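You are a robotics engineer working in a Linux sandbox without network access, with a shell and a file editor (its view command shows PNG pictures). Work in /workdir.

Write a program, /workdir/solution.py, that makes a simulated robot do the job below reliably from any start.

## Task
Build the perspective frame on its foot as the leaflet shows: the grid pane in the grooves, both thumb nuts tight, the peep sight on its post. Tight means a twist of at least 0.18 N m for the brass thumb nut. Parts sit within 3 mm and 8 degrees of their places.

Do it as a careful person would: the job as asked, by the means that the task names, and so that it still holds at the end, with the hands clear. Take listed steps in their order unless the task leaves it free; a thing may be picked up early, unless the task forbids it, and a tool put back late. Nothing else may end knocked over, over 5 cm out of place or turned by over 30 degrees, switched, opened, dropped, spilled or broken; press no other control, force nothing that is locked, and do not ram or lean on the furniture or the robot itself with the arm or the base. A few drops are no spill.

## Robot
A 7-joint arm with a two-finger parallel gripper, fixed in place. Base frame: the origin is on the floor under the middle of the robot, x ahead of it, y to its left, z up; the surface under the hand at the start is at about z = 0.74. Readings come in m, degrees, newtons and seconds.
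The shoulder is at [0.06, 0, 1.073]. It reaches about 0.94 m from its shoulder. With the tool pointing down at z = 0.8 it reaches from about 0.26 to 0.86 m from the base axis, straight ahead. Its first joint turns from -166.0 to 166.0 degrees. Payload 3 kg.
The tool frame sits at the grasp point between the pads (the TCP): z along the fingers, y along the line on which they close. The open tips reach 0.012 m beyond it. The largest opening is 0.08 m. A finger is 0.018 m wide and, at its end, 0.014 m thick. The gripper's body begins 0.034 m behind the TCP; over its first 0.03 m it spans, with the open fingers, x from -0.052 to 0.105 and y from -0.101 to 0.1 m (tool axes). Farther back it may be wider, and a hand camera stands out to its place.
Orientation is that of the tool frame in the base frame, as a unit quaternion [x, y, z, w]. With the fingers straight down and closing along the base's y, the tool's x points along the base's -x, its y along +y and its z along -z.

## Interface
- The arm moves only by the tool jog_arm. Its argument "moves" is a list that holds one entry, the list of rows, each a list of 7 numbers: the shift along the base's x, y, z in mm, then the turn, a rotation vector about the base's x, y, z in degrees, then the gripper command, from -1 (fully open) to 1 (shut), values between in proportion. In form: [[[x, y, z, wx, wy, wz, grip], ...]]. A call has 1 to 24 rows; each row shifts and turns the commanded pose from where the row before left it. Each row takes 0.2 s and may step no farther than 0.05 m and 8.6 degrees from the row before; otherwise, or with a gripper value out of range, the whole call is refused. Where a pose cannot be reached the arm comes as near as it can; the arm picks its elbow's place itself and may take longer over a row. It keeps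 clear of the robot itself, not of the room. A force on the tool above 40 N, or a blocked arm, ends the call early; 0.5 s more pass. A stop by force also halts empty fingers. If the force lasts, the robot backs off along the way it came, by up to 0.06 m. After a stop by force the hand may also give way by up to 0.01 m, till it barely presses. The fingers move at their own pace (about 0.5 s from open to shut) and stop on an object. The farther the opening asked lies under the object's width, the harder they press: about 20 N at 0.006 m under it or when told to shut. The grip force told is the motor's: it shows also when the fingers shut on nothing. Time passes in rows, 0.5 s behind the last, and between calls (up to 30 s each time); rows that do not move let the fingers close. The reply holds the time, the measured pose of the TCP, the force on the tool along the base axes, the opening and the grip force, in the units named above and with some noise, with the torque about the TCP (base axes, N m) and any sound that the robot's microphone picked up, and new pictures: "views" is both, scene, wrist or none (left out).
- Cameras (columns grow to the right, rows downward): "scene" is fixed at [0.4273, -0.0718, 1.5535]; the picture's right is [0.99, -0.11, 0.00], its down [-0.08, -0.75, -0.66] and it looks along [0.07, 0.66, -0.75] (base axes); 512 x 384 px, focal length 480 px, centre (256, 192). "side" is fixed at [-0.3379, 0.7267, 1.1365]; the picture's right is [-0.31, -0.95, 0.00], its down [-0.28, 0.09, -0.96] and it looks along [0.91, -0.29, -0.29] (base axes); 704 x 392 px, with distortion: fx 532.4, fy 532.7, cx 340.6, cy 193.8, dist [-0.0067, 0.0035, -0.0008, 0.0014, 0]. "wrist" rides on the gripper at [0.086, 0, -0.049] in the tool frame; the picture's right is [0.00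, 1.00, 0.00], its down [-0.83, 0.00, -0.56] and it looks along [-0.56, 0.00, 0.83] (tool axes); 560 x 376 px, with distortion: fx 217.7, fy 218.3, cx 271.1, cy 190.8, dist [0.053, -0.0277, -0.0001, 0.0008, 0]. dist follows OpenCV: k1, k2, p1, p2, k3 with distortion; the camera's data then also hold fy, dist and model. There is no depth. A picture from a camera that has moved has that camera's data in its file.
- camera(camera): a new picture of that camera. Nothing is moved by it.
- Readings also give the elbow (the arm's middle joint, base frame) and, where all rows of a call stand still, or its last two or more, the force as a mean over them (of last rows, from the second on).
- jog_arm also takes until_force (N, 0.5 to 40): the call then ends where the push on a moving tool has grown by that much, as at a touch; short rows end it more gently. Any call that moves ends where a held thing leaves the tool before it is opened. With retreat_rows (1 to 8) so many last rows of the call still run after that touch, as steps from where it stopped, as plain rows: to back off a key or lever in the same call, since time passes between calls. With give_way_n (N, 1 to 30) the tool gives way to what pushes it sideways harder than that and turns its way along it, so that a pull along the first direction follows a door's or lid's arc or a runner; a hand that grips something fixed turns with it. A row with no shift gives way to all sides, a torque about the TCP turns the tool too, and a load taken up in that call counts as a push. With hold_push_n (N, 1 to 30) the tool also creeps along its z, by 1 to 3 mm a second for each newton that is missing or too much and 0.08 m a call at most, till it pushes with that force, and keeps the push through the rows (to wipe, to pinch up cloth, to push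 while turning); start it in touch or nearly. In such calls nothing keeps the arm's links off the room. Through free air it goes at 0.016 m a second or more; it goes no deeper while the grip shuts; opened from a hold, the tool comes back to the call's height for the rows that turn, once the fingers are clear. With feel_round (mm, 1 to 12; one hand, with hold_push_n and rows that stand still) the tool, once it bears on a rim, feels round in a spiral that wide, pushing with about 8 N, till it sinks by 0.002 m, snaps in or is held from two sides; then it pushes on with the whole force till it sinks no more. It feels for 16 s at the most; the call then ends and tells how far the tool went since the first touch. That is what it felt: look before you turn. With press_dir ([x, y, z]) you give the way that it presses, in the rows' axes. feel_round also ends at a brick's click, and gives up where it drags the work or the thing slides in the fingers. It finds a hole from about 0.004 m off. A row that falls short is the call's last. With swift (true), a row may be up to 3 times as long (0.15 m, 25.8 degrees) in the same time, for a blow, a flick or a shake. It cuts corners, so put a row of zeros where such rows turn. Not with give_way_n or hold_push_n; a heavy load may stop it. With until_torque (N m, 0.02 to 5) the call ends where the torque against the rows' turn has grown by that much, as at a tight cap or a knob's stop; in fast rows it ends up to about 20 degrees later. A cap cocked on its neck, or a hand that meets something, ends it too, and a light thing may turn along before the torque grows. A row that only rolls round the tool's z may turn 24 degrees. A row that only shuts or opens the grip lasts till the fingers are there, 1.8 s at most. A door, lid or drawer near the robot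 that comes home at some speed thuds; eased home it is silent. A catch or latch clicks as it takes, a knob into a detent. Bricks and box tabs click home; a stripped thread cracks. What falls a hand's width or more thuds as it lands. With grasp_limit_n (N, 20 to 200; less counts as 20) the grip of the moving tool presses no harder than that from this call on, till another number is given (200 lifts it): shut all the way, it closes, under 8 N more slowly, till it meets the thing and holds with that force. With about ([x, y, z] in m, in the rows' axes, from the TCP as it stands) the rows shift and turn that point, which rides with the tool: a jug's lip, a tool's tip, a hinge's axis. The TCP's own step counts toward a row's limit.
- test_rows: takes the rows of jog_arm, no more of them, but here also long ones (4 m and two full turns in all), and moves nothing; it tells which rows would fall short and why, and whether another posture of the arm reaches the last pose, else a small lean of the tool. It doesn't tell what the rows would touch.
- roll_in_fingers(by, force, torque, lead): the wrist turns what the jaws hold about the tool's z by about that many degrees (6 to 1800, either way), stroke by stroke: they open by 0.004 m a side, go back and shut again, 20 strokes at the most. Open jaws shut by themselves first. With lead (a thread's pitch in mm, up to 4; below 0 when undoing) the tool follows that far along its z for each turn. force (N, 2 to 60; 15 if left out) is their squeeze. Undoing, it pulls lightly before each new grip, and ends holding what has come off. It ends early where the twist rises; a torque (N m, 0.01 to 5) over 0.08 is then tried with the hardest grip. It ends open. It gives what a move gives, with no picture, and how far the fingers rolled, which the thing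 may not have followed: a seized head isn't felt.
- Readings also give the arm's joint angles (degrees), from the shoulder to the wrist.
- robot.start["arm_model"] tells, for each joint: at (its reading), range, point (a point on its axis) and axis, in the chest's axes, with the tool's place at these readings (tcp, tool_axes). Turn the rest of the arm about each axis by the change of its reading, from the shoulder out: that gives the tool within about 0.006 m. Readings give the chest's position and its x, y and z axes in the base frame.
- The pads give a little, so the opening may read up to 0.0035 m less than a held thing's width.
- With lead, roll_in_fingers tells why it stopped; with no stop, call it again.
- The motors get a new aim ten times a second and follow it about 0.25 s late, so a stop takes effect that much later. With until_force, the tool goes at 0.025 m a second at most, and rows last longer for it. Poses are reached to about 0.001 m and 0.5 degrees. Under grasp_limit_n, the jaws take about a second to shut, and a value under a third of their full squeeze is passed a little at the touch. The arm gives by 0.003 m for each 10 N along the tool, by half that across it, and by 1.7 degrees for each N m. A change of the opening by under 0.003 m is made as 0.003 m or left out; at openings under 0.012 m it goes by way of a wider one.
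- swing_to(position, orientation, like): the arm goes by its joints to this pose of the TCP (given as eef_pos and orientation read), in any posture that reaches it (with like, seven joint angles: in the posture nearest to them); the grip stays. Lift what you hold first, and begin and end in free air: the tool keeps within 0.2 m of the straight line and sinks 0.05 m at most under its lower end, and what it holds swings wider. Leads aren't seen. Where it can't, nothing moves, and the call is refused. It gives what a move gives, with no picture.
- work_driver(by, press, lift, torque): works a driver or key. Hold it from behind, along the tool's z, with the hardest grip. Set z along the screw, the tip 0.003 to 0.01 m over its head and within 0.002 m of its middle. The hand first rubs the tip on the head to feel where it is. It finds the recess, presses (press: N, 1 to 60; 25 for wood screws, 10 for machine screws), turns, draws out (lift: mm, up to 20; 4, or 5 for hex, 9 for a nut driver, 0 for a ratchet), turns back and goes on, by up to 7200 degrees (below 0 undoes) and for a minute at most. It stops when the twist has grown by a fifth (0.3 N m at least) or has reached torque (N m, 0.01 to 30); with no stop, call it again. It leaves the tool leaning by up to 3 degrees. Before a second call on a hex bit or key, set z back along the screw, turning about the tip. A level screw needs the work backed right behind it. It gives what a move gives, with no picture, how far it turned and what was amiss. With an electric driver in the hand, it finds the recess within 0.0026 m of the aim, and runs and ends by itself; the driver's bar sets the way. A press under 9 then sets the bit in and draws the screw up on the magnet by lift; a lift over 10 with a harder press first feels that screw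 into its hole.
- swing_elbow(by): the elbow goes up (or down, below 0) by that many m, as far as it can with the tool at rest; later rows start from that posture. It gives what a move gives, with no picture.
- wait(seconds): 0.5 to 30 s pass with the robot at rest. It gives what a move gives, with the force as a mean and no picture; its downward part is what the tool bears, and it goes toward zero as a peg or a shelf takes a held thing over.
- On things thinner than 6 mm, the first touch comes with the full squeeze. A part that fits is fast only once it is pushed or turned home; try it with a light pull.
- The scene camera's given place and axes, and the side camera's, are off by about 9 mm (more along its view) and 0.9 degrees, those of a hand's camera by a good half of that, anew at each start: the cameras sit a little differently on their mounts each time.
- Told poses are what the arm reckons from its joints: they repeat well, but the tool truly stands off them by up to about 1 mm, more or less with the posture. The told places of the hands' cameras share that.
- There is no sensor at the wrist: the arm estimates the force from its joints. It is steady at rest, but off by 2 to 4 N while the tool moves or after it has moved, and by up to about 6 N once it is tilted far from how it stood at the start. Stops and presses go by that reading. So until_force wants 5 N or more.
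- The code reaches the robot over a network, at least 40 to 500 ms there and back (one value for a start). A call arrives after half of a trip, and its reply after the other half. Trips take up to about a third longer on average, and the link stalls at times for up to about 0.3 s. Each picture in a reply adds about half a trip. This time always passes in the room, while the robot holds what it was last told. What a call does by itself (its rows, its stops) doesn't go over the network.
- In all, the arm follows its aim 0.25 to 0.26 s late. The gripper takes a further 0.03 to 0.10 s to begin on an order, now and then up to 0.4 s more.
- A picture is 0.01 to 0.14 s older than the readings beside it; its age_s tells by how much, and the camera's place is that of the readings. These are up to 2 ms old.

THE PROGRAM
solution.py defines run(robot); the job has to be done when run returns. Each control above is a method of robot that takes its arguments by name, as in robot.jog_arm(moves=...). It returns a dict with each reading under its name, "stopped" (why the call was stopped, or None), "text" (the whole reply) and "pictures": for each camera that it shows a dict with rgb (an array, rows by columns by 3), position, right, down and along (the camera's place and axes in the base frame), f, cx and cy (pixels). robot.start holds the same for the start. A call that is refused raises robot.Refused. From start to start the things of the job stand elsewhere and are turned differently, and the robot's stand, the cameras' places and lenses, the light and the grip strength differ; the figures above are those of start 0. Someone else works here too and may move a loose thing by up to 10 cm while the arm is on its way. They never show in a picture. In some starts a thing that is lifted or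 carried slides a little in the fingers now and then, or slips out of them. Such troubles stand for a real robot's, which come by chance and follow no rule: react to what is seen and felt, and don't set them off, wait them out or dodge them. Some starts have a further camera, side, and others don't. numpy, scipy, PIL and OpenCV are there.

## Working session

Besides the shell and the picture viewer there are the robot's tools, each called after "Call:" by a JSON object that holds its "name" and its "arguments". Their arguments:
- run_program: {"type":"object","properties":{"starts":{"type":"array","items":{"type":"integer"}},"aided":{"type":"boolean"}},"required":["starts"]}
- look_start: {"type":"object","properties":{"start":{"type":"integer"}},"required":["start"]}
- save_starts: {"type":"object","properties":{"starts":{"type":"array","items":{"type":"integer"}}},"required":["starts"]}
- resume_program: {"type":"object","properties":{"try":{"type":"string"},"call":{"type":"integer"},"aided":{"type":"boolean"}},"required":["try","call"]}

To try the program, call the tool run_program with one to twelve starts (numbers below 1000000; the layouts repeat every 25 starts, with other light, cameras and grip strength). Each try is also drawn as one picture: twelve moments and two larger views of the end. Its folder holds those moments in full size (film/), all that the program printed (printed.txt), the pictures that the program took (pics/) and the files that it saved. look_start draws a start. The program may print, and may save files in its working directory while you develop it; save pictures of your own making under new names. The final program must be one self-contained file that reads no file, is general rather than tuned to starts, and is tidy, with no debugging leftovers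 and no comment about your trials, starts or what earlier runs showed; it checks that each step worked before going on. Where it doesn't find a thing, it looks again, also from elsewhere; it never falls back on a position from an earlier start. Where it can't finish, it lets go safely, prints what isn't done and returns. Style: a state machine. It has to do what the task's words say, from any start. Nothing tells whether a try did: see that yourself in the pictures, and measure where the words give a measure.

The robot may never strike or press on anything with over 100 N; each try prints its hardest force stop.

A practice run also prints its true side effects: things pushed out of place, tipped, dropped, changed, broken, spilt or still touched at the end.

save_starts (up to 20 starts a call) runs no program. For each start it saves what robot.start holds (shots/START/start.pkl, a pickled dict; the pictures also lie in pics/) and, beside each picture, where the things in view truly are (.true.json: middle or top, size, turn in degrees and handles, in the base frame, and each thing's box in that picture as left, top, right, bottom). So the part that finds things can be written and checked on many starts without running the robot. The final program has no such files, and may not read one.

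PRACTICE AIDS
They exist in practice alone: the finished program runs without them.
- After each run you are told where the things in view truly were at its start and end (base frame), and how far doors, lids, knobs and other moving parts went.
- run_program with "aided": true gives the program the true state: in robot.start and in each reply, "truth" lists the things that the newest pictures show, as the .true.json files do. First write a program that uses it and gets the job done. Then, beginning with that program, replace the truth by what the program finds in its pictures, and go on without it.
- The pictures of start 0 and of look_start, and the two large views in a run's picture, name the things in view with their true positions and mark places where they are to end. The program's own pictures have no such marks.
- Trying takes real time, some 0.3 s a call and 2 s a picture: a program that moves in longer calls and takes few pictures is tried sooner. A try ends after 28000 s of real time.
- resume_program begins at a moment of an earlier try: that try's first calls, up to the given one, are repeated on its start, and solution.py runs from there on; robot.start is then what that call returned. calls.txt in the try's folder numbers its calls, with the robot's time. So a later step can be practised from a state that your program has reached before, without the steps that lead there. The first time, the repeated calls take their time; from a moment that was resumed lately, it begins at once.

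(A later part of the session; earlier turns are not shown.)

View /workdir/v/a.png

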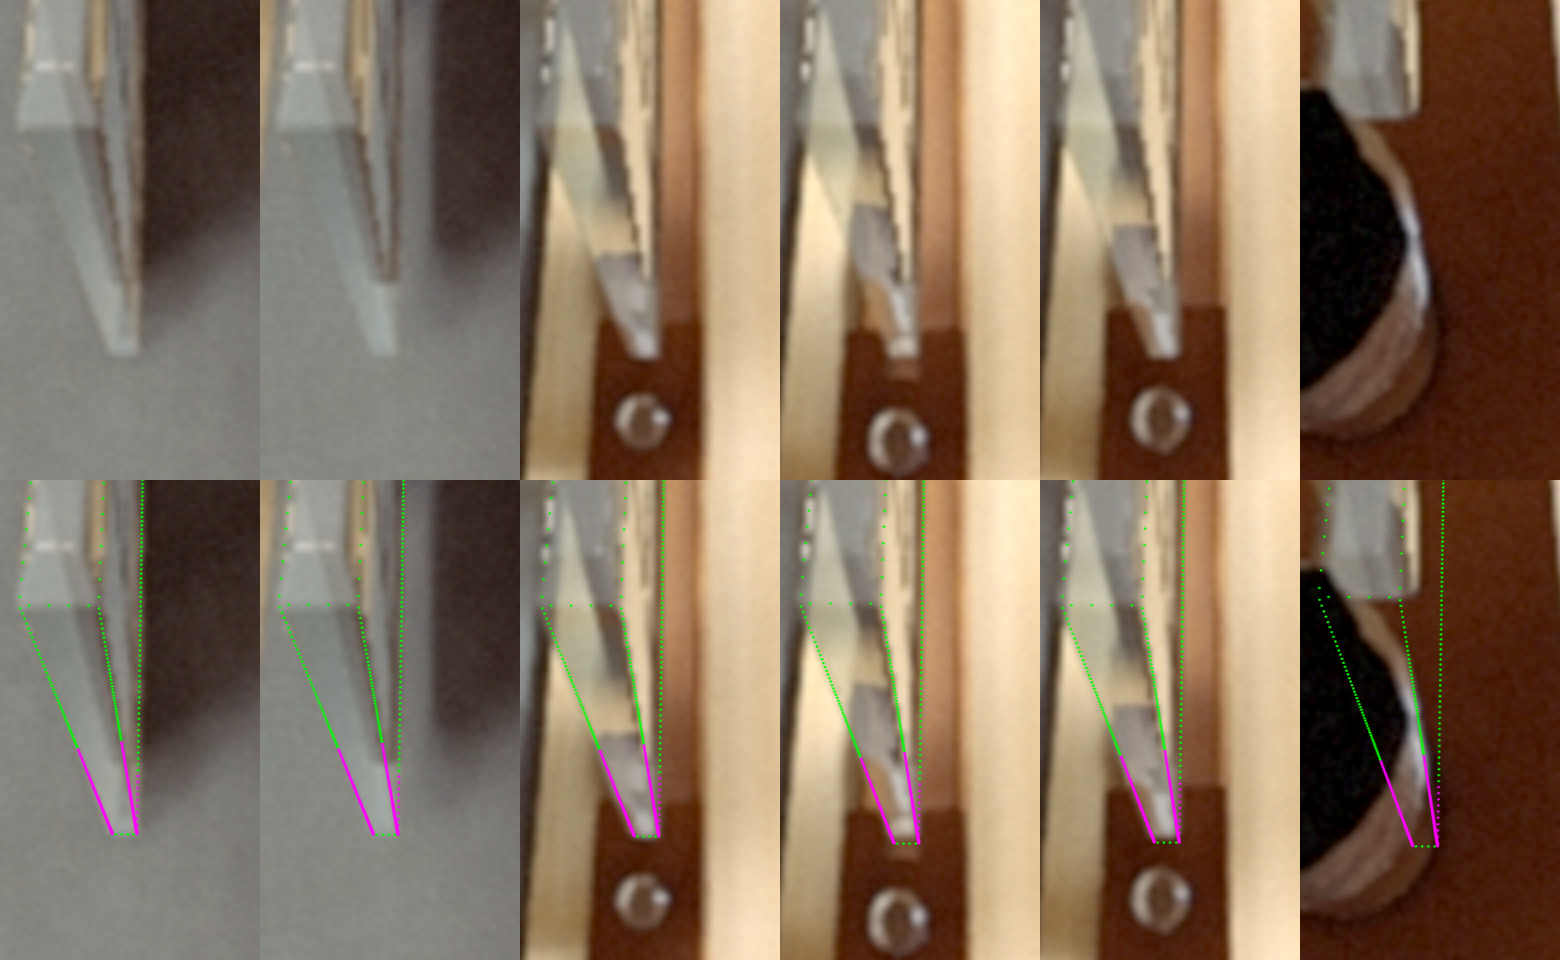

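```bash
cd /workdir && ls && wc -l src/*.py dbg.py && cat src/a_geometry.py src/b_models.py
```

```text
build.sh
cal.pkl
cal0.pkl
colours.pkl
dbg.py
dims.pkl
dims_old.pkl
ed.py
explore_head.py
geo0.py
lay.py
mkresume.py
off.py
oracle.pkl
pics
res.sh
runs
rv.py
sh.sh
shots
snapload.py
solution.py
src
start0
survey.py
t1.py
t10.py
t11.py
t12.py
t13.py
t14.py
t2.py
t3.py
t4.py
t5.py
t6.py
t7.py
t8.py
t9.py
test_head.py
truth.py
v
vw.py
x1.py
x2.py
  239 src/a_geometry.py
  226 src/b_models.py
  375 src/c_vision.py
  165 src/d_arm.py
  303 src/e_plan.py
  460 src/f_job.py
   61 dbg.py
 1829 total
import collections
import functools
import itertools
import math
import operator

import cv2
import numpy as np
from scipy.spatial import cKDTree
from scipy.spatial.transform import Rotation

MM = 1e-3
X, Y, Z = np.eye(3)


# --------------------------------------------------------------------------------------
# Poses (4 x 4 matrices, metres) and solids
# --------------------------------------------------------------------------------------
def pose(position=(0, 0, 0), rotation=None):
    matrix = np.eye(4)
    matrix[:3, 3] = position
    if rotation is not None:
        matrix[:3, :3] = rotation
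    return matrix


def shift(x=0.0, y=0.0, z=0.0):
    return pose((x, y, z))


def turn(axis, degrees):
    vector = np.asarray(axis, float) * math.radians(degrees)
    return pose(rotation=cv2.Rodrigues(vector)[0])


def inverse(matrix):
    return np.linalg.inv(matrix)


def carry(matrix, points):
    """Points moved by a pose, or by each of a stack of poses."""
    if matrix.ndim > 2:
        return points @ np.swapaxes(matrix[..., :3, :3], -1, -2) + matrix[..., None, :3, 3]
    return points @ matrix[:3, :3].T + matrix[:3, 3]


def stack(positions, rotation_vectors):
    poses = np.tile(np.eye(4), (len(positions), 1, 1))
    poses[:, :3, :3] = Rotation.from_rotvec(rotation_vectors).as_matrix()
    poses[:, :3, 3] = positions
    return poses


def rotation_vector(rotation):
    return Rotation.from_matrix(rotation[:3, :3]).as_rotvec()


def slant(tools):
    """How far the fingers point away from straight down, in degrees."""
    return np.degrees(np.arccos(np.clip(-tools[..., 2, 2], -1, 1)))


def nudge(matrix, step):
    """The pose shifted by step[:3] and turned by step[3:], both in its own axes."""
    return matrix @ pose(step[:3], cv2.Rodrigues(np.array(step[3:], float))[0])


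def offset(first, second):
    """The step that nudges the first pose onto the second."""
    between = inverse(first) @ second
    return np.r_[between[:3, 3], rotation_vector(between)]


def unit(vector):
    return vector / np.maximum(np.linalg.norm(vector, axis=-1, keepdims=True), 1e-12)


def angle_between(first, second):
    return math.degrees(math.acos(np.clip(unit(first) @ unit(second), -1, 1)))


def ramp(value, low, high):
    return np.clip((value - low) / (high - low), 0, 1)


def rectangle(x0, x1, y0, y1):
    return np.array([[x0, y0], [x1, y0], [x1, y1], [x0, y1]], float)


def centred(width, depth, x=0.0, y=0.0):
    return rectangle(x - width / 2, x + width / 2, y - depth / 2, y + depth / 2)


def ring(diameter, x=0.0, y=0.0, sides=20):
    angles = np.arange(sides) * 2 * np.pi / sides
    return np.c_[x + diameter / 2 * np.cos(angles), y + diameter / 2 * np.sin(angles)]


ALONG_X = pose(rotation=np.c_[Y, Z, X])
ALONG_Y = pose(rotation=np.c_[X, Z, -Y])


class Shape:
    """A rigid thing as convex solids plus the lines that show on it. Sizes are given in mm."""

    def __init__(self, spacing=2.0):
        self.spacing = spacing
        self.solids = []
        self.corners = []
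        self.lines = []

    def solid(self, outline, low, high, frame=np.eye(4)):
        sides = np.roll(outline, -1, 0) - outline
        outward = unit(np.c_[sides[:, 1], -sides[:, 0], np.zeros(len(sides))])
        normals = np.vstack([outward, Z, -Z]) @ frame[:3, :3].T
        reach = np.r_[np.sum(outward[:, :2] * outline, 1), high, -low] * MM
        self.solids.append((normals, reach + normals @ frame[:3, 3]))
        corners = np.vstack([np.c_[outline, np.full(len(outline), z)] for z in (low, high)])
        self.corners.append(carry(frame, corners * MM))
        return self

    def line(self, start, end, first, second, frame=np.eye(4), kind=0):
        """A line between two faces. Kind 0 is a crease, 1 shows only in outline, 2 is a dark stroke."""
        start, end = np.array(start, float), np.array(end, float)
        count = max(1, round(np.linalg.norm(end - start) / self.spacing))
        points = start + (np.arange(count)[:, None] + 0.5) / count * (end - start)
        axes = np.array([unit(end - start), first, second]) @ frame[:3, :3].T
        self.lines.append(np.c_[carry(frame, points * MM), np.tile(np.r_[axes.ravel(), kind], (count, 1))])
        return self

    def mark(self, outline, level, facing=1, frame=np.eye(4)):
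        for start, end in zip(outline, np.roll(outline, -1, 0)):
            self.line((*start, level), (*end, level), facing * Z, facing * Z, frame)
        return self

    def prism(self, outline, low, high, frame=np.eye(4), pieces=None, ends=(True, True)):
        for piece in [outline] if pieces is None else pieces:
            self.solid(piece, low, high, frame)
        following = np.roll(outline, -1, 0)
        sides = following - outline
        outward = unit(np.c_[sides[:, 1], -sides[:, 0], np.zeros(len(sides))])
        for k, (start, end) in enumerate(zip(outline, following)):
            for level, cap, shown in ((low, -Z, ends[0]), (high, Z, ends[1])):
                if shown:
                    self.line((*start, level), (*end, level), outward[k], cap, frame)
            rounded = outward[k] @ outward[k - 1] > 0.8
            self.line((*start, low), (*start, high), outward[k], outward[k - 1], frame, int(rounded))
        return self

    def finish(self):
        table = np.vstack(self.lines) if self.lines else np.zeros((0, 13))
        self.points, self.tangents, self.first, self.second = (table[:, k:k + 3] for k in (0, 3, 6, 9))
        self.kinds = table[:, 12].astype(int)
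        self.hull = np.vstack(self.corners) if self.corners else self.points
        self.middle = (self.hull.min(0) + self.hull.max(0)) / 2
        self.radius = np.linalg.norm(self.hull - self.middle, axis=1).max()
        return self

    def blocks(self, eye, points, margin=0.25 * MM):
        """Which of the points this shape hides from the eye (both in the shape's own axes)."""
        hidden = np.zeros(len(points), bool)
        rays = points - eye
        along = np.clip(rays @ (self.middle - eye) / np.sum(rays * rays, 1), 0, 1)
        near = np.flatnonzero(np.linalg.norm(eye + along[:, None] * rays - self.middle, axis=1) < self.radius + abs(margin))
        if not len(near):
            return hidden
        for normals, reach in self.solids:
            slope = rays[near] @ normals.T
            slope[np.abs(slope) < 1e-12] = 1e-12
            meet = (reach - margin - normals @ eye) / slope
            enter = np.where(slope < 0, meet, 0).max(1)
            leave = np.where(slope > 0, meet, 1).min(1)
            hidden[near] |= enter < leave
        return hidden

    def holds(self, points, margin=0.0):
        """Which of the points (in the shape's own axes) lie inside it, or within the margin of it."""
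        inside = np.zeros(points.shape[:-1], bool)
        for normals, reach in self.solids:
            inside |= (points @ normals.T - reach).max(-1) < margin
        return inside

    def skin(self, spacing, depth=0.0):
        """Points spread over the surface, moved inward by depth."""
        found = []
        for (normals, reach), corners in zip(self.solids, self.corners):
            low, high = corners.min(0) + depth, corners.max(0) - depth
            steps = [np.linspace(a, b, max(2, math.ceil((b - a) / spacing) + 1)) for a, b in zip(low, high)]
            grid = np.stack(np.meshgrid(*steps), -1).reshape(-1, 3)
            beyond = grid @ normals.T - reach + depth
            outmost = beyond.max(1)
            near = np.abs(outmost) < spacing / 2
            grid = grid[near] - normals[beyond[near].argmax(1)] * outmost[near, None]
            found.append(grid[(grid @ normals.T - reach + depth).max(1) < 0.3 * MM])
        return np.vstack(found)


class Relief:
    """The height of things over the table, on a millimetre grid in the board's axes."""

    SIZE = np.array([1200, 900])

    def __init__(self, board, things):
        self.back = inverse(board)
        self.heights = np.zeros(self.SIZE, np.float32)
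        self.layers = {0: self.heights}
        for shape, place in things:
            for solid, corners in zip(shape.solids, shape.corners):
                self.add(*solid, corners, self.back @ place)

    def cells(self, points):
        return np.clip(np.rint(points[..., :2] / MM + self.SIZE / 2).astype(int), 0, self.SIZE - 1)

    def add(self, normals, reach, corners, place):
        cells = self.cells(carry(place, corners))
        low, high = cells.min(0), cells.max(0) + 1
        normals = normals @ place[:3, :3].T
        xs, ys = ((np.arange(low[k], high[k]) - self.SIZE[k] / 2) * MM for k in (0, 1))
        top, bottom = np.full((len(xs), len(ys)), np.inf), -np.inf
        for (x, y, z), limit in zip(normals, reach + normals @ place[:3, 3]):
            level = (limit - x * xs[:, None] - y * ys) / math.copysign(max(abs(z), 1e-6), z)
            top, bottom = (np.minimum(top, level), bottom) if math.copysign(1, z) > 0 else (top, np.maximum(bottom, level))
        patch = self.heights[low[0]:high[0], low[1]:high[1]]
        patch[:] = np.where(top > bottom, np.maximum(patch, top), patch)

    def gaps(self, points, berth=0):
        """How high points lie over whatever stands within berth (mm) of them."""
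        if berth not in self.layers:
            form = cv2.MORPH_ELLIPSE if berth < 12 else cv2.MORPH_RECT
            self.layers[berth] = cv2.dilate(self.heights, cv2.getStructuringElement(form, (2 * berth + 1,) * 2))
        points = carry(self.back, points)
        cells = self.cells(points)
        return points[..., 2] - self.layers[berth][cells[..., 0], cells[..., 1]]

    def settle(self, places, points):
        """The poses raised or lowered until the points (in their axes) just touch what is under them."""
        places = places.copy()
        places[..., 2, 3] -= self.gaps(carry(places, points)).min(-1)
        return places


# --------------------------------------------------------------------------------------
# The kit. Board axes: x along its length, y away from the robot, z up from the table (mm)
# --------------------------------------------------------------------------------------
TABLE_HEIGHT = 0.74
BOARD_SIZE = (680, 310)
BOARD_TOP = 12
FOOT_SIZE = (240, 190)
FOOT_TOP = 36
ROD_X, ROD_Y, ROD_TOP = 90, 60, 178
MORTISE_Y, MORTISE_DEPTH = -68, 14
SILL_FLOOR = 12
STILE_HEIGHT = 110
STILE_BORE = -2.5
RAIL_HEIGHT = 12
POST_SHOULDER = 60.5
PANE_SIZE = (163, 3.6, 109)
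HALF_TURN = turn(Z, 180)


def spot(x, y, z, heading=0.0):
    return shift(x * MM, y * MM, z * MM) @ turn(Z, heading)


def board_shape():
    shape = Shape(10).prism(centred(*BOARD_SIZE), 0, BOARD_TOP)
    shape.solid(centred(176, 22, 240, 90), BOARD_TOP, 30).solid(centred(34, 26, 200, 0), BOARD_TOP, 28.5)
    for x, y in itertools.product((1, -1), repeat=2):
        shape.solid(centred(30, 8, x * 113, y * 99.5), BOARD_TOP, 21)
        shape.solid(centred(8, 30, x * 124.5, y * 88), BOARD_TOP, 21)
    for x in (183, 247):
        shape.solid(ring(6, x, -86, 8), BOARD_TOP, 17)
    for y in (-50, 50):
        shape.solid(ring(6, -305, y, 8), BOARD_TOP, 48)
    return shape.finish()


def foot_shape():
    shape = Shape(4).prism(centred(*FOOT_SIZE), 16, FOOT_TOP, ends=(False, True))
    shape.mark(centred(18.8, 10.8, 0, MORTISE_Y), FOOT_TOP).mark(rectangle(-110, -20, -83, -67), FOOT_TOP)
    for side in (1, -1):
        shape.prism(ring(6, side * ROD_X, ROD_Y, 16), FOOT_TOP, ROD_TOP, ends=(False, False))
    return shape.finish()


def room_shape():
    """The leaflet, leaning back behind the board, and the wall behind it."""
    leaflet = np.array([[174, 0], [330, 0], [330, 272], [318, 272]], float)
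    return Shape().solid(leaflet, -215, 215, ALONG_X).solid(rectangle(-700, 700, 330, 500), 0, 900).finish()


def sill_shape():
    section = np.array([[-13.4, 0], [13.4, 0], [13.4, 18], [11, 18], [9.4, SILL_FLOOR],
                        [-9.4, SILL_FLOOR], [-11, 18], [-13.4, 18]])
    pieces = [rectangle(-13.4, 13.4, 0, SILL_FLOOR), section[1:5], section[[5, 6, 7, 0]]]
    shape = Shape(2.5).prism(section, -108, 108, ALONG_X, pieces)
    for side in (1, -1):
        shape.mark(ring(7, side * ROD_X, 0, 12), SILL_FLOOR).mark(ring(7, side * ROD_X, 0, 12), 0, -1)
    return shape.finish()


def rail_shape():
    shape = Shape(2.5).prism(centred(216, 18), 0, RAIL_HEIGHT)
    for side in (1, -1):
        shape.mark(ring(7, side * ROD_X, 0, 12), RAIL_HEIGHT).mark(ring(7, side * ROD_X, 0, 12), 0, -1)
    return shape.finish()


def stile_shape():
    section = np.array([[-11.5, -9], [11.5, -9], [11.5, -2.5], [5.5, -2.5], [5.5, 2.5], [11.5, 2.5],
                        [11.5, 9], [-11.5, 9]])
    pieces = [rectangle(-11.5, 5.5, -9, 9), rectangle(0, 11.5, -9, -2.5), rectangle(0, 11.5, 2.5, 9)]
    bore = ring(7, STILE_BORE, 0, 12)
    return Shape().prism(section, 0, STILE_HEIGHT, pieces=pieces).mark(bore, STILE_HEIGHT).mark(bore, 0, -1).finish()


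def pane_shape():
    shape = Shape(3).prism(centred(*PANE_SIZE[:2]), 0, PANE_SIZE[2])
    for face in (1, -1):
        for x in range(-72, 73, 24):
            shape.line((x, face * 1.8, 6.5), (x, face * 1.8, 102.5), face * Y, face * Y, kind=2)
        for z in np.arange(6.5, 103, 24):
            shape.line((-72, face * 1.8, z), (72, face * 1.8, z), face * Y, face * Y, kind=2)
    return shape.finish()


def nut_shape():
    hole = ring(6.6, sides=12)
    return Shape().prism(ring(28, sides=14), 0, 14).mark(hole, 14).mark(hole, 0, -1).finish()


def post_shape():
    return Shape().prism(centred(18, 10), 0, POST_SHOULDER).prism(centred(11, 6), POST_SHOULDER, 70.5).finish()


def sight_shape():
    shape = Shape(1.5).prism(centred(20, 14), 0, 16).prism(ring(30, 0, 29, 28), -2.5, 2.5, ALONG_Y)
    for face in (1, -1):
        shape.mark(ring(7, 0, 29, 12), face * 2.5, face, ALONG_Y)
    return shape.finish()


class Kind:
    """What is known of one sort of part.

    rests: the turns that lay it on one of its steady sides. twins: the turns that leave it unchanged.
    grips: for the jaws, (closing axis, width, points to close on), in mm.
    close_up: the shape to look for from between the fingers, if that is another.
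    """

    def __init__(self, name, shape, colour, rests, twins, grips, close_up=None):
        self.name, self.shape, self.colour, self.grips = name, shape, colour, grips
        self.close_up = close_up or shape
        self.rests = [np.eye(4)] + [turn(axis, degrees) for axis, degrees in rests]
        middle = pose(shape.middle)
        self.twins = [np.eye(4)] + [middle @ turn(axis, 180) @ inverse(middle) for axis in twins]
        self.skin = shape.skin(4 * MM)
        core = shape.skin(2 * MM, 1.6 * MM)
        self.core = core[np.random.default_rng(0).permutation(len(core))[:60]]

    def levelled(self, place):
        """The place turned about the part's middle until it lies on the nearest steady side."""
        ups = [place[:3, :3] @ (rest @ twin)[2, :3] for rest in self.rests for twin in self.twins]
        up = max(ups, key=lambda direction: direction[2])
        centre = pose(carry(place, self.shape.middle))
        return centre @ turn(unit(np.cross(up, Z)), angle_between(up, Z)) @ inverse(centre) @ place


ON_ANY_SIDE = [(X, 90), (X, -90), (Y, 90), (Y, -90)]
ALONG_A_BAR = (0, 28.5, -28.5, 50, -50, 72, -72)
SILL = Kind("sill", sill_shape(), "wood", [(X, 90), (X, 180)], [Z],
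            [(Y, 26.8, [(x, 0, 12) for x in ALONG_A_BAR]), (Z, 18, [(x, 0, 9) for x in ALONG_A_BAR])])
RAIL = Kind("head rail", rail_shape(), "wood", [(X, 90)], [X, Y, Z],
            [(axis, width, [(x, 0, 6) for x in ALONG_A_BAR]) for axis, width in ((Y, 18), (Z, 12))])
STILE = Kind("stile", stile_shape(), "wood", ON_ANY_SIDE, [X],
             [(axis, width, [(0, 0, z) for z in (98, 80, 55, 30, 12)]) for axis, width in ((X, 23), (Y, 18))])
PANE = Kind("grid pane", pane_shape(), "grid", [(X, 90)], [X, Y, Z],
            [(Y, 3.6, [(x, 0, z) for x in (8, -8, 30, -30, 50, -50, 68, -68) for z in (99, 10)])],
            Shape(0.8).prism(centred(*PANE_SIZE[:2]), 0, PANE_SIZE[2]).finish())
NUT = Kind("thumb nut", nut_shape(), "brass", [(X, 90)], [X],
           [(turn(Z, heading)[:3, 1], 27.3, [(0, 0, 7)]) for heading in range(0, 180, 15)])
POST = Kind("post", post_shape(), "wood", ON_ANY_SIDE, [Z],
            [(axis, width, [(0, 0, z) for z in (51, 38)]) for axis, width in ((X, 18), (Y, 10))])
SIGHT = Kind("peep sight", sight_shape(), "black", [(X, 99), (Y, 80), (Y, 90)], [Z],
             [(Y, 14, [(0, 0, 10)]), (Y, 5, [(0, 0, 30)]), (X, 20, [(0, 0, 7), (0, 0, 4)]), (X, 30, [(0, 0, 29)])])
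BOARD, FOOT, ROOM = board_shape(), foot_shape(), room_shape()
HOLDERS = {STILE: [spot(-302.5, 50, BOARD_TOP), spot(-302.5, -50, BOARD_TOP)],
           PANE: [spot(240, 90, 16)], POST: [spot(200, 0, 16)]}


class Seat:
    """A part's place in the foot's axes.

    The part goes in from depth mm above it, is pressed home with press newtons, and is steered
    by a point up to guide mm above its own bottom.
    """

    def __init__(self, name, kind, place, depth, press, guide=0):
        self.name, self.kind, self.place, self.press = name, kind, place, press
        self.depth, self.guide = depth * MM, guide * MM

    def course(self, height, lean=0.0):
        """The part's pose at this height over the seat, leaning towards the robot by lean degrees."""
        pivot = shift(*self.place[:2, 3], self.place[2, 3] + height + np.clip(self.depth - height, 0, self.guide))
        return pivot @ turn(X, lean) @ inverse(pivot) @ shift(z=height) @ self.place

    def holds(self, place, reach=2.5 * MM, rise=2.5 * MM):
        """Whether a part at this place (in the foot's axes) is in the seat, or no more than rise above it."""
        middle = self.kind.shape.middle
        way = carry(place, middle) - carry(self.place, middle)
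        turns = [inverse(self.place @ twin) @ place for twin in self.kind.twins]
        angle = min(angle_between(off[:3, 2], Z) if self.kind is NUT else math.degrees(np.linalg.norm(rotation_vector(off)))
                    for off in turns)
        return np.linalg.norm(way[:2]) < reach and -reach < way[2] < rise and angle < 7


def leaflet_steps():
    floor = FOOT_TOP + SILL_FLOOR
    head = floor + STILE_HEIGHT
    crown = head + RAIL_HEIGHT
    socket = FOOT_TOP - MORTISE_DEPTH
    return [Seat("the sill", SILL, spot(0, ROD_Y, FOOT_TOP), ROD_TOP - FOOT_TOP, 8, SILL_FLOOR / 2),
            Seat("the right stile", STILE, spot(ROD_X + STILE_BORE, ROD_Y, floor, 180), ROD_TOP - floor, 8),
            Seat("the left stile", STILE, spot(-ROD_X - STILE_BORE, ROD_Y, floor), ROD_TOP - floor, 8),
            Seat("the grid pane", PANE, spot(0, ROD_Y, floor), STILE_HEIGHT, 8, 100),
            Seat("the head rail", RAIL, spot(0, ROD_Y, head), ROD_TOP - head, 8, RAIL_HEIGHT / 2),
            Seat("the right thumb nut", NUT, spot(ROD_X, ROD_Y, crown), ROD_TOP - crown, 8),
            Seat("the left thumb nut", NUT, spot(-ROD_X, ROD_Y, crown), ROD_TOP - crown, 8),
            Seat("the post", POST, spot(0, MORTISE_Y, socket), MORTISE_DEPTH, 12),
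            Seat("the peep sight", SIGHT, spot(0, MORTISE_Y, socket + POST_SHOULDER), 9.5, 12)]


# --------------------------------------------------------------------------------------
# The hand, in tool axes
# --------------------------------------------------------------------------------------
CAMERA_TILT = math.radians(34.2)
CAMERA_MOUNT = pose((0.0858, 0, -0.0484), np.c_[Y, [-math.cos(CAMERA_TILT), 0, -math.sin(CAMERA_TILT)],
                                                [-math.sin(CAMERA_TILT), 0, math.cos(CAMERA_TILT)]])
POINTING_DOWN = pose(rotation=np.diag([-1.0, 1.0, -1.0]))
PANE_HOLD = spot(8, 0, 99, 180) @ POINTING_DOWN


def palm_shape():
    body = np.array([[-32, -126], [32, -126], [32, -90], [21, -34], [-21, -34], [-32, -90]], float)
    shape = Shape().solid(body, -103, 103, ALONG_Y).solid(rectangle(-52, -20, -18, 18), -86, -44)
    shape.solid(centred(27, 27), -23, 4, CAMERA_MOUNT)
    shape.solid(np.array([[20, -100], [26, -110], [90, -68], [84, -58]], float), -6, 6, ALONG_Y)
    shape.solid(ring(96, sides=12), -265, -105).solid(rectangle(-38, 38, -92, 0), -160, -105)
    return shape.finish()


@functools.lru_cache(maxsize=None)
def finger_shape(opening, spare=0.0):
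    """Both fingers at this opening (m), made thicker all round by spare (mm)."""
    shape = Shape()
    inner = opening / 2 / MM - spare
    for side in (np.eye(4), HALF_TURN):
        shape.solid(rectangle(-9 - spare, 9 + spare, inner, inner + 14 + 2 * spare), -9, 12 + spare, side)
        shank = np.array([[inner + 7, -40], [inner + 27 + 2 * spare, -40], [inner + 27 + 2 * spare, -28],
                          [inner + 16 + 2 * spare, -7], [inner + 3, -7]])
        shape.solid(shank, -10.5 - spare, 10.5 + spare, side @ ALONG_X)
    return shape.finish()


PALM = palm_shape()
```

```bash
cd /workdir && cat src/c_vision.py
```

```text
# --------------------------------------------------------------------------------------
# Seeing: a known shape is laid over a picture and moved until its lines meet the edges there
# --------------------------------------------------------------------------------------
class Picture:
    """A picture with its camera. A wrist picture also knows the tool pose and the fingers in it."""

    LENS_RADIUS = 1.12

    def __init__(self, data, arm=None, mount=None):
        self.rgb = data["rgb"]
        self.height, self.width = self.rgb.shape[:2]
        self.focal = np.array([data["f"], data.get("fy", data["f"])])
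        self.centre = np.array([data["cx"], data["cy"]])
        self.bend = np.array(data.get("dist", np.zeros(5)), float)
        self.tone = cv2.GaussianBlur((255 * (self.rgb / 255.0) ** 1.5).astype(np.float32), (0, 0), 0.6)
        axes = Rotation.from_matrix(np.c_[data["right"], data["down"], data["along"]]).as_matrix()
        self.camera = pose(data["position"], axes)
        self.screens = []
        if arm is not None:
            self.tool = pose(arm.pose[:3, 3], axes @ CAMERA_MOUNT[:3, :3].T)
            self.camera = self.tool @ mount
            self.screens = [(finger_shape(arm.opening, 1.5), self.tool)]

    def project(self, points):
        """The pixels of points in the base frame, and which of them the picture covers."""
        local = (points - self.camera[:3, 3]) @ self.camera[:3, :3]
        depth = np.maximum(local[..., 2], 1e-3)
        x, y = local[..., 0] / depth, local[..., 1] / depth
        square = np.minimum(x * x + y * y, 2.5)
        k1, k2, p1, p2, k3 = self.bend
        scale = 1 + square * (k1 + square * (k2 + square * k3))
        pixels = np.stack([x * scale + 2 * p1 * x * y + p2 * (square + 2 * x * x),
                           y * scale + 2 * p2 * x * y + p1 * (square + 2 * y * y)], -1) * self.focal + self.centre
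        covered = (depth > 0.02) & (square < self.LENS_RADIUS ** 2) & (pixels[..., 0] > 3) & (pixels[..., 1] > 3)
        return pixels, covered & (pixels[..., 0] < self.width - 4) & (pixels[..., 1] < self.height - 4)

    def sample(self, image, points):
        """The values of an image at points in the base frame; zero where it does not cover them."""
        pixels, covered = self.project(points)
        pixels = (pixels * covered[..., None] + 0.5).astype(int)
        values = image[pixels[..., 1], pixels[..., 0]]
        values[~covered] = 0
        return values

    def shades(self):
        """For each pixel: how red, how yellow and how bright it is, as logarithms."""
        red, green, blue = np.log(cv2.GaussianBlur(self.rgb.astype(np.float32), (0, 0), 0.8) + 6).transpose(2, 0, 1)
        return np.dstack([red - green, green - blue, green])

    def cover(self, solids):
        """1 for the pixels that these solids, given by their corners, fill."""
        filled = np.zeros((self.height, self.width), np.uint8)
        for corners in solids:
            pixels, covered = self.project(corners)
            if covered.any():
                cv2.fillConvexPoly(filled, cv2.convexHull(pixels.clip(-2000, 2000).round().astype(np.int32)), 1)
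        return cv2.dilate(filled, np.ones((3, 3), np.uint8))

    def ballot(self, colour, pale, things, board):
        """For each pixel: how well it has the colour, and how far that counts.

        Fingers don't count, nor does colour that belongs to a thing whose place is known.
        """
        red, yellow, bright = (self.shades() - pale).transpose(2, 0, 1)
        match = ramp(yellow - red, 0.25, 0.45)
        if colour == "wood":
            match = ramp(red, 0.18, 0.36) * ramp(yellow, 0, 0.2) * (1 - match)
        elif colour == "black":
            tiles = [carry(board, np.c_[centred(68, 62, x, y), np.full(4, BOARD_TOP)] * MM)
                     for x in range(-306, 307, 68) for y in range(-124, 125, 62)]
            match = ramp(bright + 0.8 * self.cover(tiles), -0.5, -1.0) * ramp(yellow, 0.25, 0.05)
        known = self.cover([carry(place, corners) for shape, place in things if shape is not ROOM
                            for corners in shape.corners[shape in (BOARD, FOOT):]])
        seen = 1.0 - self.cover([carry(place, corners) for shape, place in self.screens for corners in shape.corners])
        return np.dstack([match * (1 - known) * seen, (1 - match * known) * seen])

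    def edges(self, pixels, normals, reach, strokes):
        """How far along each normal the nearest clear edge (or dark stroke) lies, and its contrast."""
        steps = np.arange(-reach - 1.5, reach + 1.6, 0.5)
        profile = 0
        for aside in (-1, 0, 1):
            spots = (pixels + aside * normals[:, ::-1] * [-1, 1])[:, None] + steps[:, None] * normals[:, None]
            profile = profile + cv2.remap(self.tone, spots.astype(np.float32), None, cv2.INTER_CUBIC,
                                          borderMode=cv2.BORDER_REPLICATE) / 3
        profile = profile / (profile.mean((1, 2), keepdims=True) + 20)
        contrast = np.linalg.norm(profile[:, 2:] - profile[:, :-2], axis=2)
        if strokes.any():
            grey = profile[strokes].mean(2)
            before, after = grey[:, :-6], grey[:, 6:]
            trough = np.maximum(0, (before + after) / 2 - grey[:, 3:-3] - 0.25 * np.abs(before - after))
            contrast[strokes] = np.pad(trough, ((0, 0), (2, 2)), "edge")
        steps, middle = steps[2:-2], contrast[:, 1:-1]
        peaks = (middle >= contrast[:, :-2]) & (middle > contrast[:, 2:])
        merit = peaks * np.minimum(middle, 0.25) * np.exp(-0.5 * (steps / (0.6 * reach)) ** 2)
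        rows, best = np.arange(len(pixels)), merit.argmax(1)
        left, peak, right = (contrast[rows, best + k] for k in range(3))
        between = np.clip(0.5 * (left - right) / np.minimum(left - 2 * peak + right, -1e-9), -0.5, 0.5)
        return steps[best] + 0.5 * between, peak * (merit[rows, best] > 0)


class Outline:
    """The points on a shape's lines that one picture can show, with the shape at a given place."""

    def __init__(self, picture, shape, place, screens):
        self.picture, self.shape = picture, shape
        eye = picture.camera[:3, 3]
        to_eye = carry(inverse(place), eye) - shape.points
        first, second = (np.sum(to_eye * face, 1) > 0 for face in (shape.first, shape.second))
        points = carry(place, shape.points)
        pixels, covered = picture.project(points)
        shown = np.flatnonzero(covered & np.where(shape.kinds == 1, first != second, first | second))
        for screen, where in [(shape, place)] + picture.screens + screens:
            back = inverse(where)
            shown = shown[~screen.blocks(carry(back, eye), carry(back, points[shown]))]
        self.shown = shown
        _, pixels, self.normals, length = self.lay(place)
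        self.share = np.minimum(1, length * shape.spacing * MM / 3) * np.where(self.crowded(pixels), 0.15, 1)
        outward = (shape.first + shape.second)[shown] @ place[:3, :3].T
        side = np.sum((picture.project(points[shown] + 1e-4 * outward)[0] - pixels) * self.normals, 1)
        self.rim = np.sign(side) * (first != second)[shown]

    def crowded(self, pixels):
        """Points with another line so close beside them that the two edges run together."""
        crowded = np.zeros(len(pixels), bool)
        if len(pixels):
            one, other = cKDTree(pixels).query_pairs(4.0, output_type="ndarray").T
            gap = np.abs(np.sum((pixels[one] - pixels[other]) * self.normals[one], 1))
            alike = np.abs(np.sum(self.normals[one] * self.normals[other], 1)) > 0.97
            close = alike & (gap > 0.5) & (gap < 2.2)
            crowded[one[close]] = crowded[other[close]] = True
        return crowded

    def lay(self, place):
        points = carry(place, self.shape.points[self.shown])
        pixels = self.picture.project(points)[0]
        along = self.picture.project(points + 1e-4 * self.shape.tangents[self.shown] @ place[:3, :3].T)[0] - pixels
        return points, pixels, unit(along)[:, ::-1] * [-1, 1], np.linalg.norm(along, axis=1) / 1e-4

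    def measure(self, place, reach):
        """Finds the edges; keeps their misses (pixels), weights and slopes (pixels for each metre)."""
        self.points, pixels, normals, _ = self.lay(place)
        self.miss, contrast = self.picture.edges(pixels, normals, reach, self.shape.kinds[self.shown] == 2)
        self.slope = np.stack([np.sum((self.picture.project(self.points + 1e-6 * axis)[0] - pixels) * normals, 1)
                               for axis in (X, Y, Z)], 1) / 1e-6
        clear = np.clip((contrast - 0.05) / 0.12, 0, 1)
        scatter = max(0.5, reach / 3)
        self.weight = self.share * clear / scatter ** 2 / (1 + (self.miss / scatter) ** 2) ** 2
        self.met = clear * np.exp(-0.5 * (self.miss / 0.7) ** 2)

    def motion(self, frame):
        """How the lines move in the picture for a nudge of the frame that carries the shape."""
        turning = np.cross(self.points - frame[:3, 3], self.slope)
        return np.c_[self.slope @ frame[:3, :3], turning @ frame[:3, :3]]


def spread(across, up, lean, twist):
    """Standard deviations of a pose: mm across and along z, degrees of lean and of twist about z."""
    return np.r_[np.array([across, across, up]) * MM, np.radians([lean, lean, twist])]


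class Fit:
    """A shape fitted to pictures, starting from a guess that may be off by doubt along the frame's axes.

    support is the part of its outline that lies on edges, evidence the amount of line that does.
    """

    def __init__(self, pictures, shape, guess, doubt, screens, reaches=(4, 3, 2, 1.5, 1.5), frame=None):
        origin = pose(carry(guess, shape.middle)) if frame is None else frame
        frame, self.place = origin, guess
        self.support = self.evidence = self.amount = 0.0
        for turn_number, reach in enumerate(reaches):
            if turn_number % 3 == 0:
                outlines = [Outline(picture, shape, self.place, screens) for picture in pictures]
                outlines = [outline for outline in outlines if len(outline.shown) > 5]
                if not outlines:
                    return
            normal = np.diag(np.r_[doubt, 0.2] ** -2.0)
            pull = -normal @ np.r_[offset(origin, frame), 0]
            for outline in outlines:
                outline.measure(self.place, reach)
                slopes = np.c_[outline.motion(frame), outline.rim]
                normal += slopes.T @ (slopes * outline.weight[:, None])
                pull += slopes.T @ (outline.weight * outline.miss)
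            frame = nudge(frame, np.linalg.solve(normal, pull)[:6])
            self.place = frame @ inverse(origin) @ guess
        share, met, rim, strokes = (np.concatenate(values) for values in zip(
            *[(o.share, o.met, o.rim, shape.kinds[o.shown] == 2) for o in outlines]))
        telling = share * np.where((rim != 0) | strokes, 1, 0.3)
        self.amount = telling.sum()
        self.evidence = telling @ met
        self.support = self.evidence / (self.amount + 2)


def pane_shift(picture, place):
    """How far the pane stands along its length from this place, judged by both corners of the end under the camera."""
    shifts = np.arange(-25, 25, 0.1)
    steepness = np.linalg.norm(cv2.Sobel(picture.tone, -1, 0, 1, scale=0.25), axis=2) / (picture.tone.mean(2) + 20)
    merit = -np.abs(shifts) / 100
    for level in (0, PANE_SIZE[2]):
        corners = np.stack(np.meshgrid(PANE_SIZE[0] / 2 + shifts, np.linspace(-1, 1, 5), level), -1)[:, :, 0]
        pixels, covered = picture.project(carry(place, corners * MM))
        contrast = (cv2.remap(steepness, pixels.astype(np.float32), None, cv2.INTER_LINEAR) * covered).mean(0)
        merit += np.sqrt(np.minimum(contrast, 0.5))
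        DEBUG.curves.append(contrast)  # DEBUG
    return shifts[merit.argmax()] * MM


def calibrate(pictures, board):
    """Fits the camera's seat on the hand, the board and the foot to pictures from several sides.

    The hand's true pose is allowed to stand a little off the told one in each picture.
    """
    places = [board, board]
    mount, slips = CAMERA_MOUNT, np.zeros((len(pictures), 6))
    for reach in (14, 14, 10, 10, 7, 7, 5, 4, 3, 2, 2, 1.5, 1.5):
        fine = reach <= 3
        doubts = np.r_[[5 * MM] * 3, [0.01] * 3, np.tile(spread(20, 1 if fine else 0.2, 0.02, 3), 2),
                       np.tile(spread(0.3, 0.3, 0.05, 0.05) * (1 if fine else 0.05), len(pictures))]
        normal = np.diag(doubts ** -2.0)
        pull = -normal @ np.r_[offset(CAMERA_MOUNT, mount), offset(board, places[0]), offset(board, places[1]), slips.ravel()]
        tie = np.diag((spread(1, 0.1, 0.02, 0.5) * (1 if fine else 0.05)) ** -2.0)
        normal[6:18, 6:18] += np.block([[tie, -tie], [-tie, tie]])
        pull[6:18] += np.outer([1, -1], tie @ offset(*places)).ravel()
        met = amount = 0
        for number, picture in enumerate(pictures):
            tool = nudge(picture.tool, slips[number])
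            picture.camera = tool @ mount
            for index, shape in enumerate((BOARD, FOOT)):
                outline = Outline(picture, shape, places[index], [((FOOT, BOARD)[index], places[1 - index])])
                if len(outline.shown) < 5:
                    continue
                outline.measure(places[index], reach)
                slopes = np.zeros((len(outline.shown), len(doubts)))
                slopes[:, :6] = -outline.motion(picture.camera)
                slopes[:, 6 + 6 * index:12 + 6 * index] = outline.motion(places[index])
                slopes[:, 18 + 6 * number:24 + 6 * number] = -outline.motion(tool)
                normal += slopes.T @ (slopes * outline.weight[:, None])
                pull += slopes.T @ (outline.weight * outline.miss)
                met, amount = met + outline.share @ outline.met, amount + outline.share.sum()
        step = np.linalg.solve(normal, pull).reshape(-1, 6)
        mount, slips = nudge(mount, step[0]), slips + step[3:]
        places = [nudge(place, change) for place, change in zip(places, step[1:3])]
    for picture, slip in zip(pictures, slips):
        picture.camera = nudge(picture.tool, slip) @ mount
    DEBUG.slips = slips  # DEBUG
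    return mount, places[0], places[1], met / max(amount, 1)


def find_board(pictures, shoulder):
    """A rough place for the board, a blue-grey oblong with the pale foot in its middle, or None."""
    cell = 5 * MM
    xs, ys = np.meshgrid(np.arange(-1.3, 1.3, cell), np.arange(-1.3, 1.3, cell))
    levels = np.stack([np.stack([xs, ys, np.full(xs.shape, TABLE_HEIGHT + top * MM)], -1) for top in (BOARD_TOP, FOOT_TOP)])
    votes, voters = np.zeros((2, *levels.shape[:3]), np.float32)
    for picture in pictures:
        colour = cv2.GaussianBlur(picture.rgb.astype(np.float32), (0, 0), 1) + 8
        blueness = np.log(colour[..., 2] / colour[..., 0])
        usual = np.percentile(blueness[colour[..., 1] > np.median(colour[..., 1])], 35)
        votes += picture.sample(np.clip((blueness - usual - 0.22) / 0.12, -1, 1), levels)
        voters += picture.project(levels)[1]
    votes /= np.maximum(voters, 1)
    in_reach = np.hypot(xs - shoulder[0], ys - shoulder[1]) < 0.9
    xs, ys = np.meshgrid(*[np.arange(-80, 81) * cell / MM] * 2)
    best, found = 0.3, None
    for heading in np.arange(0, 180, 1.5):
        x, y = np.abs(np.tensordot(turn(Z, -heading)[:2, :2], [xs, ys], 1))
        board, around, foot, beside = ((x < length / 2 + more) & (y < depth / 2 + more)
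                                       for length, depth in (BOARD_SIZE, FOOT_SIZE) for more in (0, 20))
        blue, pale = board & ~beside, around & ~board
        patterns = (blue / blue.sum() - 0.5 * pale / pale.sum(), -0.5 * foot / foot.sum())
        match = sum(cv2.filter2D(vote, -1, pattern.astype(np.float32) / 2) for vote, pattern in zip(votes, patterns))
        _, merit, _, (column, row) = cv2.minMaxLoc(match, in_reach.astype(np.uint8))
        if merit > best:
            best, found = merit, shift(*levels[0, row, column, :2], TABLE_HEIGHT) @ turn(Z, heading)
    DEBUG.merit = best  # DEBUG
    if found is not None and found[:3, 1] @ (found[:3, 3] - shoulder) < 0:
        found = found @ HALF_TURN
    return found


def pale_wood(pictures, foot):
    """The shade of the foot's top where it is lit. Other colours are judged against it."""
    xs, ys = np.meshgrid(np.linspace(-100, 100, 12), np.linspace(-50, 80, 8))
    points = carry(foot, np.c_[xs.ravel(), ys.ravel(), np.full(xs.size, FOOT_TOP)] * MM)
    shades = np.vstack([picture.sample(picture.shades(), points)[picture.project(points)[1]] for picture in pictures])
    return np.median(shades[shades[:, 2] >= np.median(shades[:, 2])], 0)


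MERIT = operator.attrgetter("merit")


class Search:
    """Looks for a part by its colour in pictures from several sides, then lets its edges decide."""

    def __init__(self, pictures, kind, pale, things, board):
        self.pictures, self.kind, self.things, self.board = pictures, kind, things, board
        self.relief = Relief(board, things)
        self.random = np.random.default_rng(len(pictures))
        self.ballots = [picture.ballot(kind.colour, pale, things, board) for picture in pictures]

    def votes(self, points):
        """How well the pictures agree that the part's colour is at these points."""
        found = sum(picture.sample(ballot, points) for picture, ballot in zip(self.pictures, self.ballots))
        return found[..., 0] / (found[..., 1] + 0.5)

    def patches(self):
        """Clusters of points that have the colour, the most convincing first."""
        axes = np.arange(-480, 481, 6), np.arange(-330, 271, 6), np.arange(4, 65, 6)
        grid = carry(self.board, np.stack(np.meshgrid(*axes), -1) * MM)
        gaps, votes = self.relief.gaps(grid, 2), np.zeros(grid.shape[:3])
        open_air = (gaps > 2 * MM) & (gaps < 25 * MM)
        open_air[open_air] = ~ROOM.holds(carry(self.relief.back, grid[open_air]), 14 * MM)
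        votes[open_air] = self.votes(grid[open_air])
        count, labels = cv2.connectedComponents((votes.max(2) > 0.5).astype(np.uint8))
        members = [(labels == label)[..., None] & (votes > 0.5) for label in range(1, count)]
        return [grid[member] for member in sorted(members, key=lambda member: -np.sum(votes[member] ** 6))]

    def guesses(self, seeds, rest, leaning):
        """Poses drawn at random round the seeds, lying this way up, and bred towards the colour."""
        kind, draw, count, kept = self.kind, self.random, 600, 8
        places = stack(np.zeros((count, 3)), draw.uniform(0, 2 * np.pi, (count, 1)) * Z) @ rest
        anchors = carry(places, kind.core)[np.arange(count), draw.integers(len(kind.core), size=count)]
        places[:, :3, 3] = seeds[draw.integers(len(seeds), size=count)] - anchors
        places = self.relief.settle(places, kind.core)
        places = places[np.argsort(-self.votes(carry(places, kind.core)).mean(1))[:kept]]
        for size in np.geomspace(8 * MM, 1 * MM, 12):
            changes = self.jolts(kept * 16, size, [1, 1, 0, leaning, leaning, 1], rest).reshape(kept, 16, 4, 4)
            changes[:, 0] = np.eye(4)
            young = self.relief.settle(places[:, None] @ changes, kind.skin[::3])
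            merits = self.votes(carry(young, kind.core)).mean(2)
            places = young[np.arange(kept), merits.argmax(1)]
        return places[np.argsort(-merits.max(1))[:3]]

    def judge(self, guess, flat=False):
        doubt = spread(4, 0.5, 0.1, 8) if flat else spread(4, 4, 12, 12)
        fit = Fit(self.pictures, self.kind.shape, guess, doubt, self.things, (6, 4, 3, 2, 1.5, 1.5),
                  pose(carry(guess, self.kind.shape.middle)))
        core = carry(fit.place, self.kind.core)
        gap = self.relief.gaps(core).min()
        resting = ramp(gap, -4 * MM, -1 * MM) * ramp(gap, 12 * MM, 6 * MM)
        fit.merit = fit.support * ramp(self.votes(core).mean(), 0.1, 0.4) * resting * (1.06 if flat else 1)
        return fit

    def jolts(self, count, size, free=1, frame=np.eye(4)):
        """Random small moves of the part, each taking its corners about that far."""
        levers = np.linalg.norm(np.ptp(carry(frame, self.kind.shape.hull), axis=0) / 2 * (1 - np.eye(3)), axis=1)
        steps = self.random.normal(0, size, (count, 6)) * (self.random.random((count, 6)) < 0.6) * free
        middle = pose(self.kind.shape.middle) @ inverse(frame)
        return middle @ stack(steps[:, :3], steps[:, 3:] / levers) @ inverse(middle)

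    def polish(self, fit):
        """Tries the fit jolted, turned over and laid flat for as long as that improves it."""
        middle = pose(self.kind.shape.middle)
        flips = [middle @ turn(axis, degrees) @ inverse(middle) for axis in (X, Y, Z) for degrees in (25, -25, 90, 180)]
        for _ in range(4):
            guesses = fit.place @ np.array([*flips, *self.jolts(8 if fit.merit > 0.75 else 24, 4 * MM)])
            fits = [self.judge(guess) for guess in self.relief.settle(guesses, self.kind.skin)]
            for other in (fit, max(fits, key=MERIT)):
                fits.append(self.judge(self.relief.settle(self.kind.levelled(other.place), self.kind.skin), True))
            before, fit = fit.merit, max([fit] + fits, key=MERIT)
            if fit.merit < before + 0.03:
                break
        return fit

    def best(self):
        """The best fit, or None if nothing has the colour."""
        fits = []
        for seeds in self.patches()[:4]:
            fits += [self.judge(guess, not leaning) for rest in self.kind.rests for leaning in (0, 1)
                     for guess in self.guesses(seeds, rest, leaning)]
            if max(map(MERIT, fits)) > 0.62:
                break
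        return self.polish(max(fits, key=MERIT)) if fits else None
```

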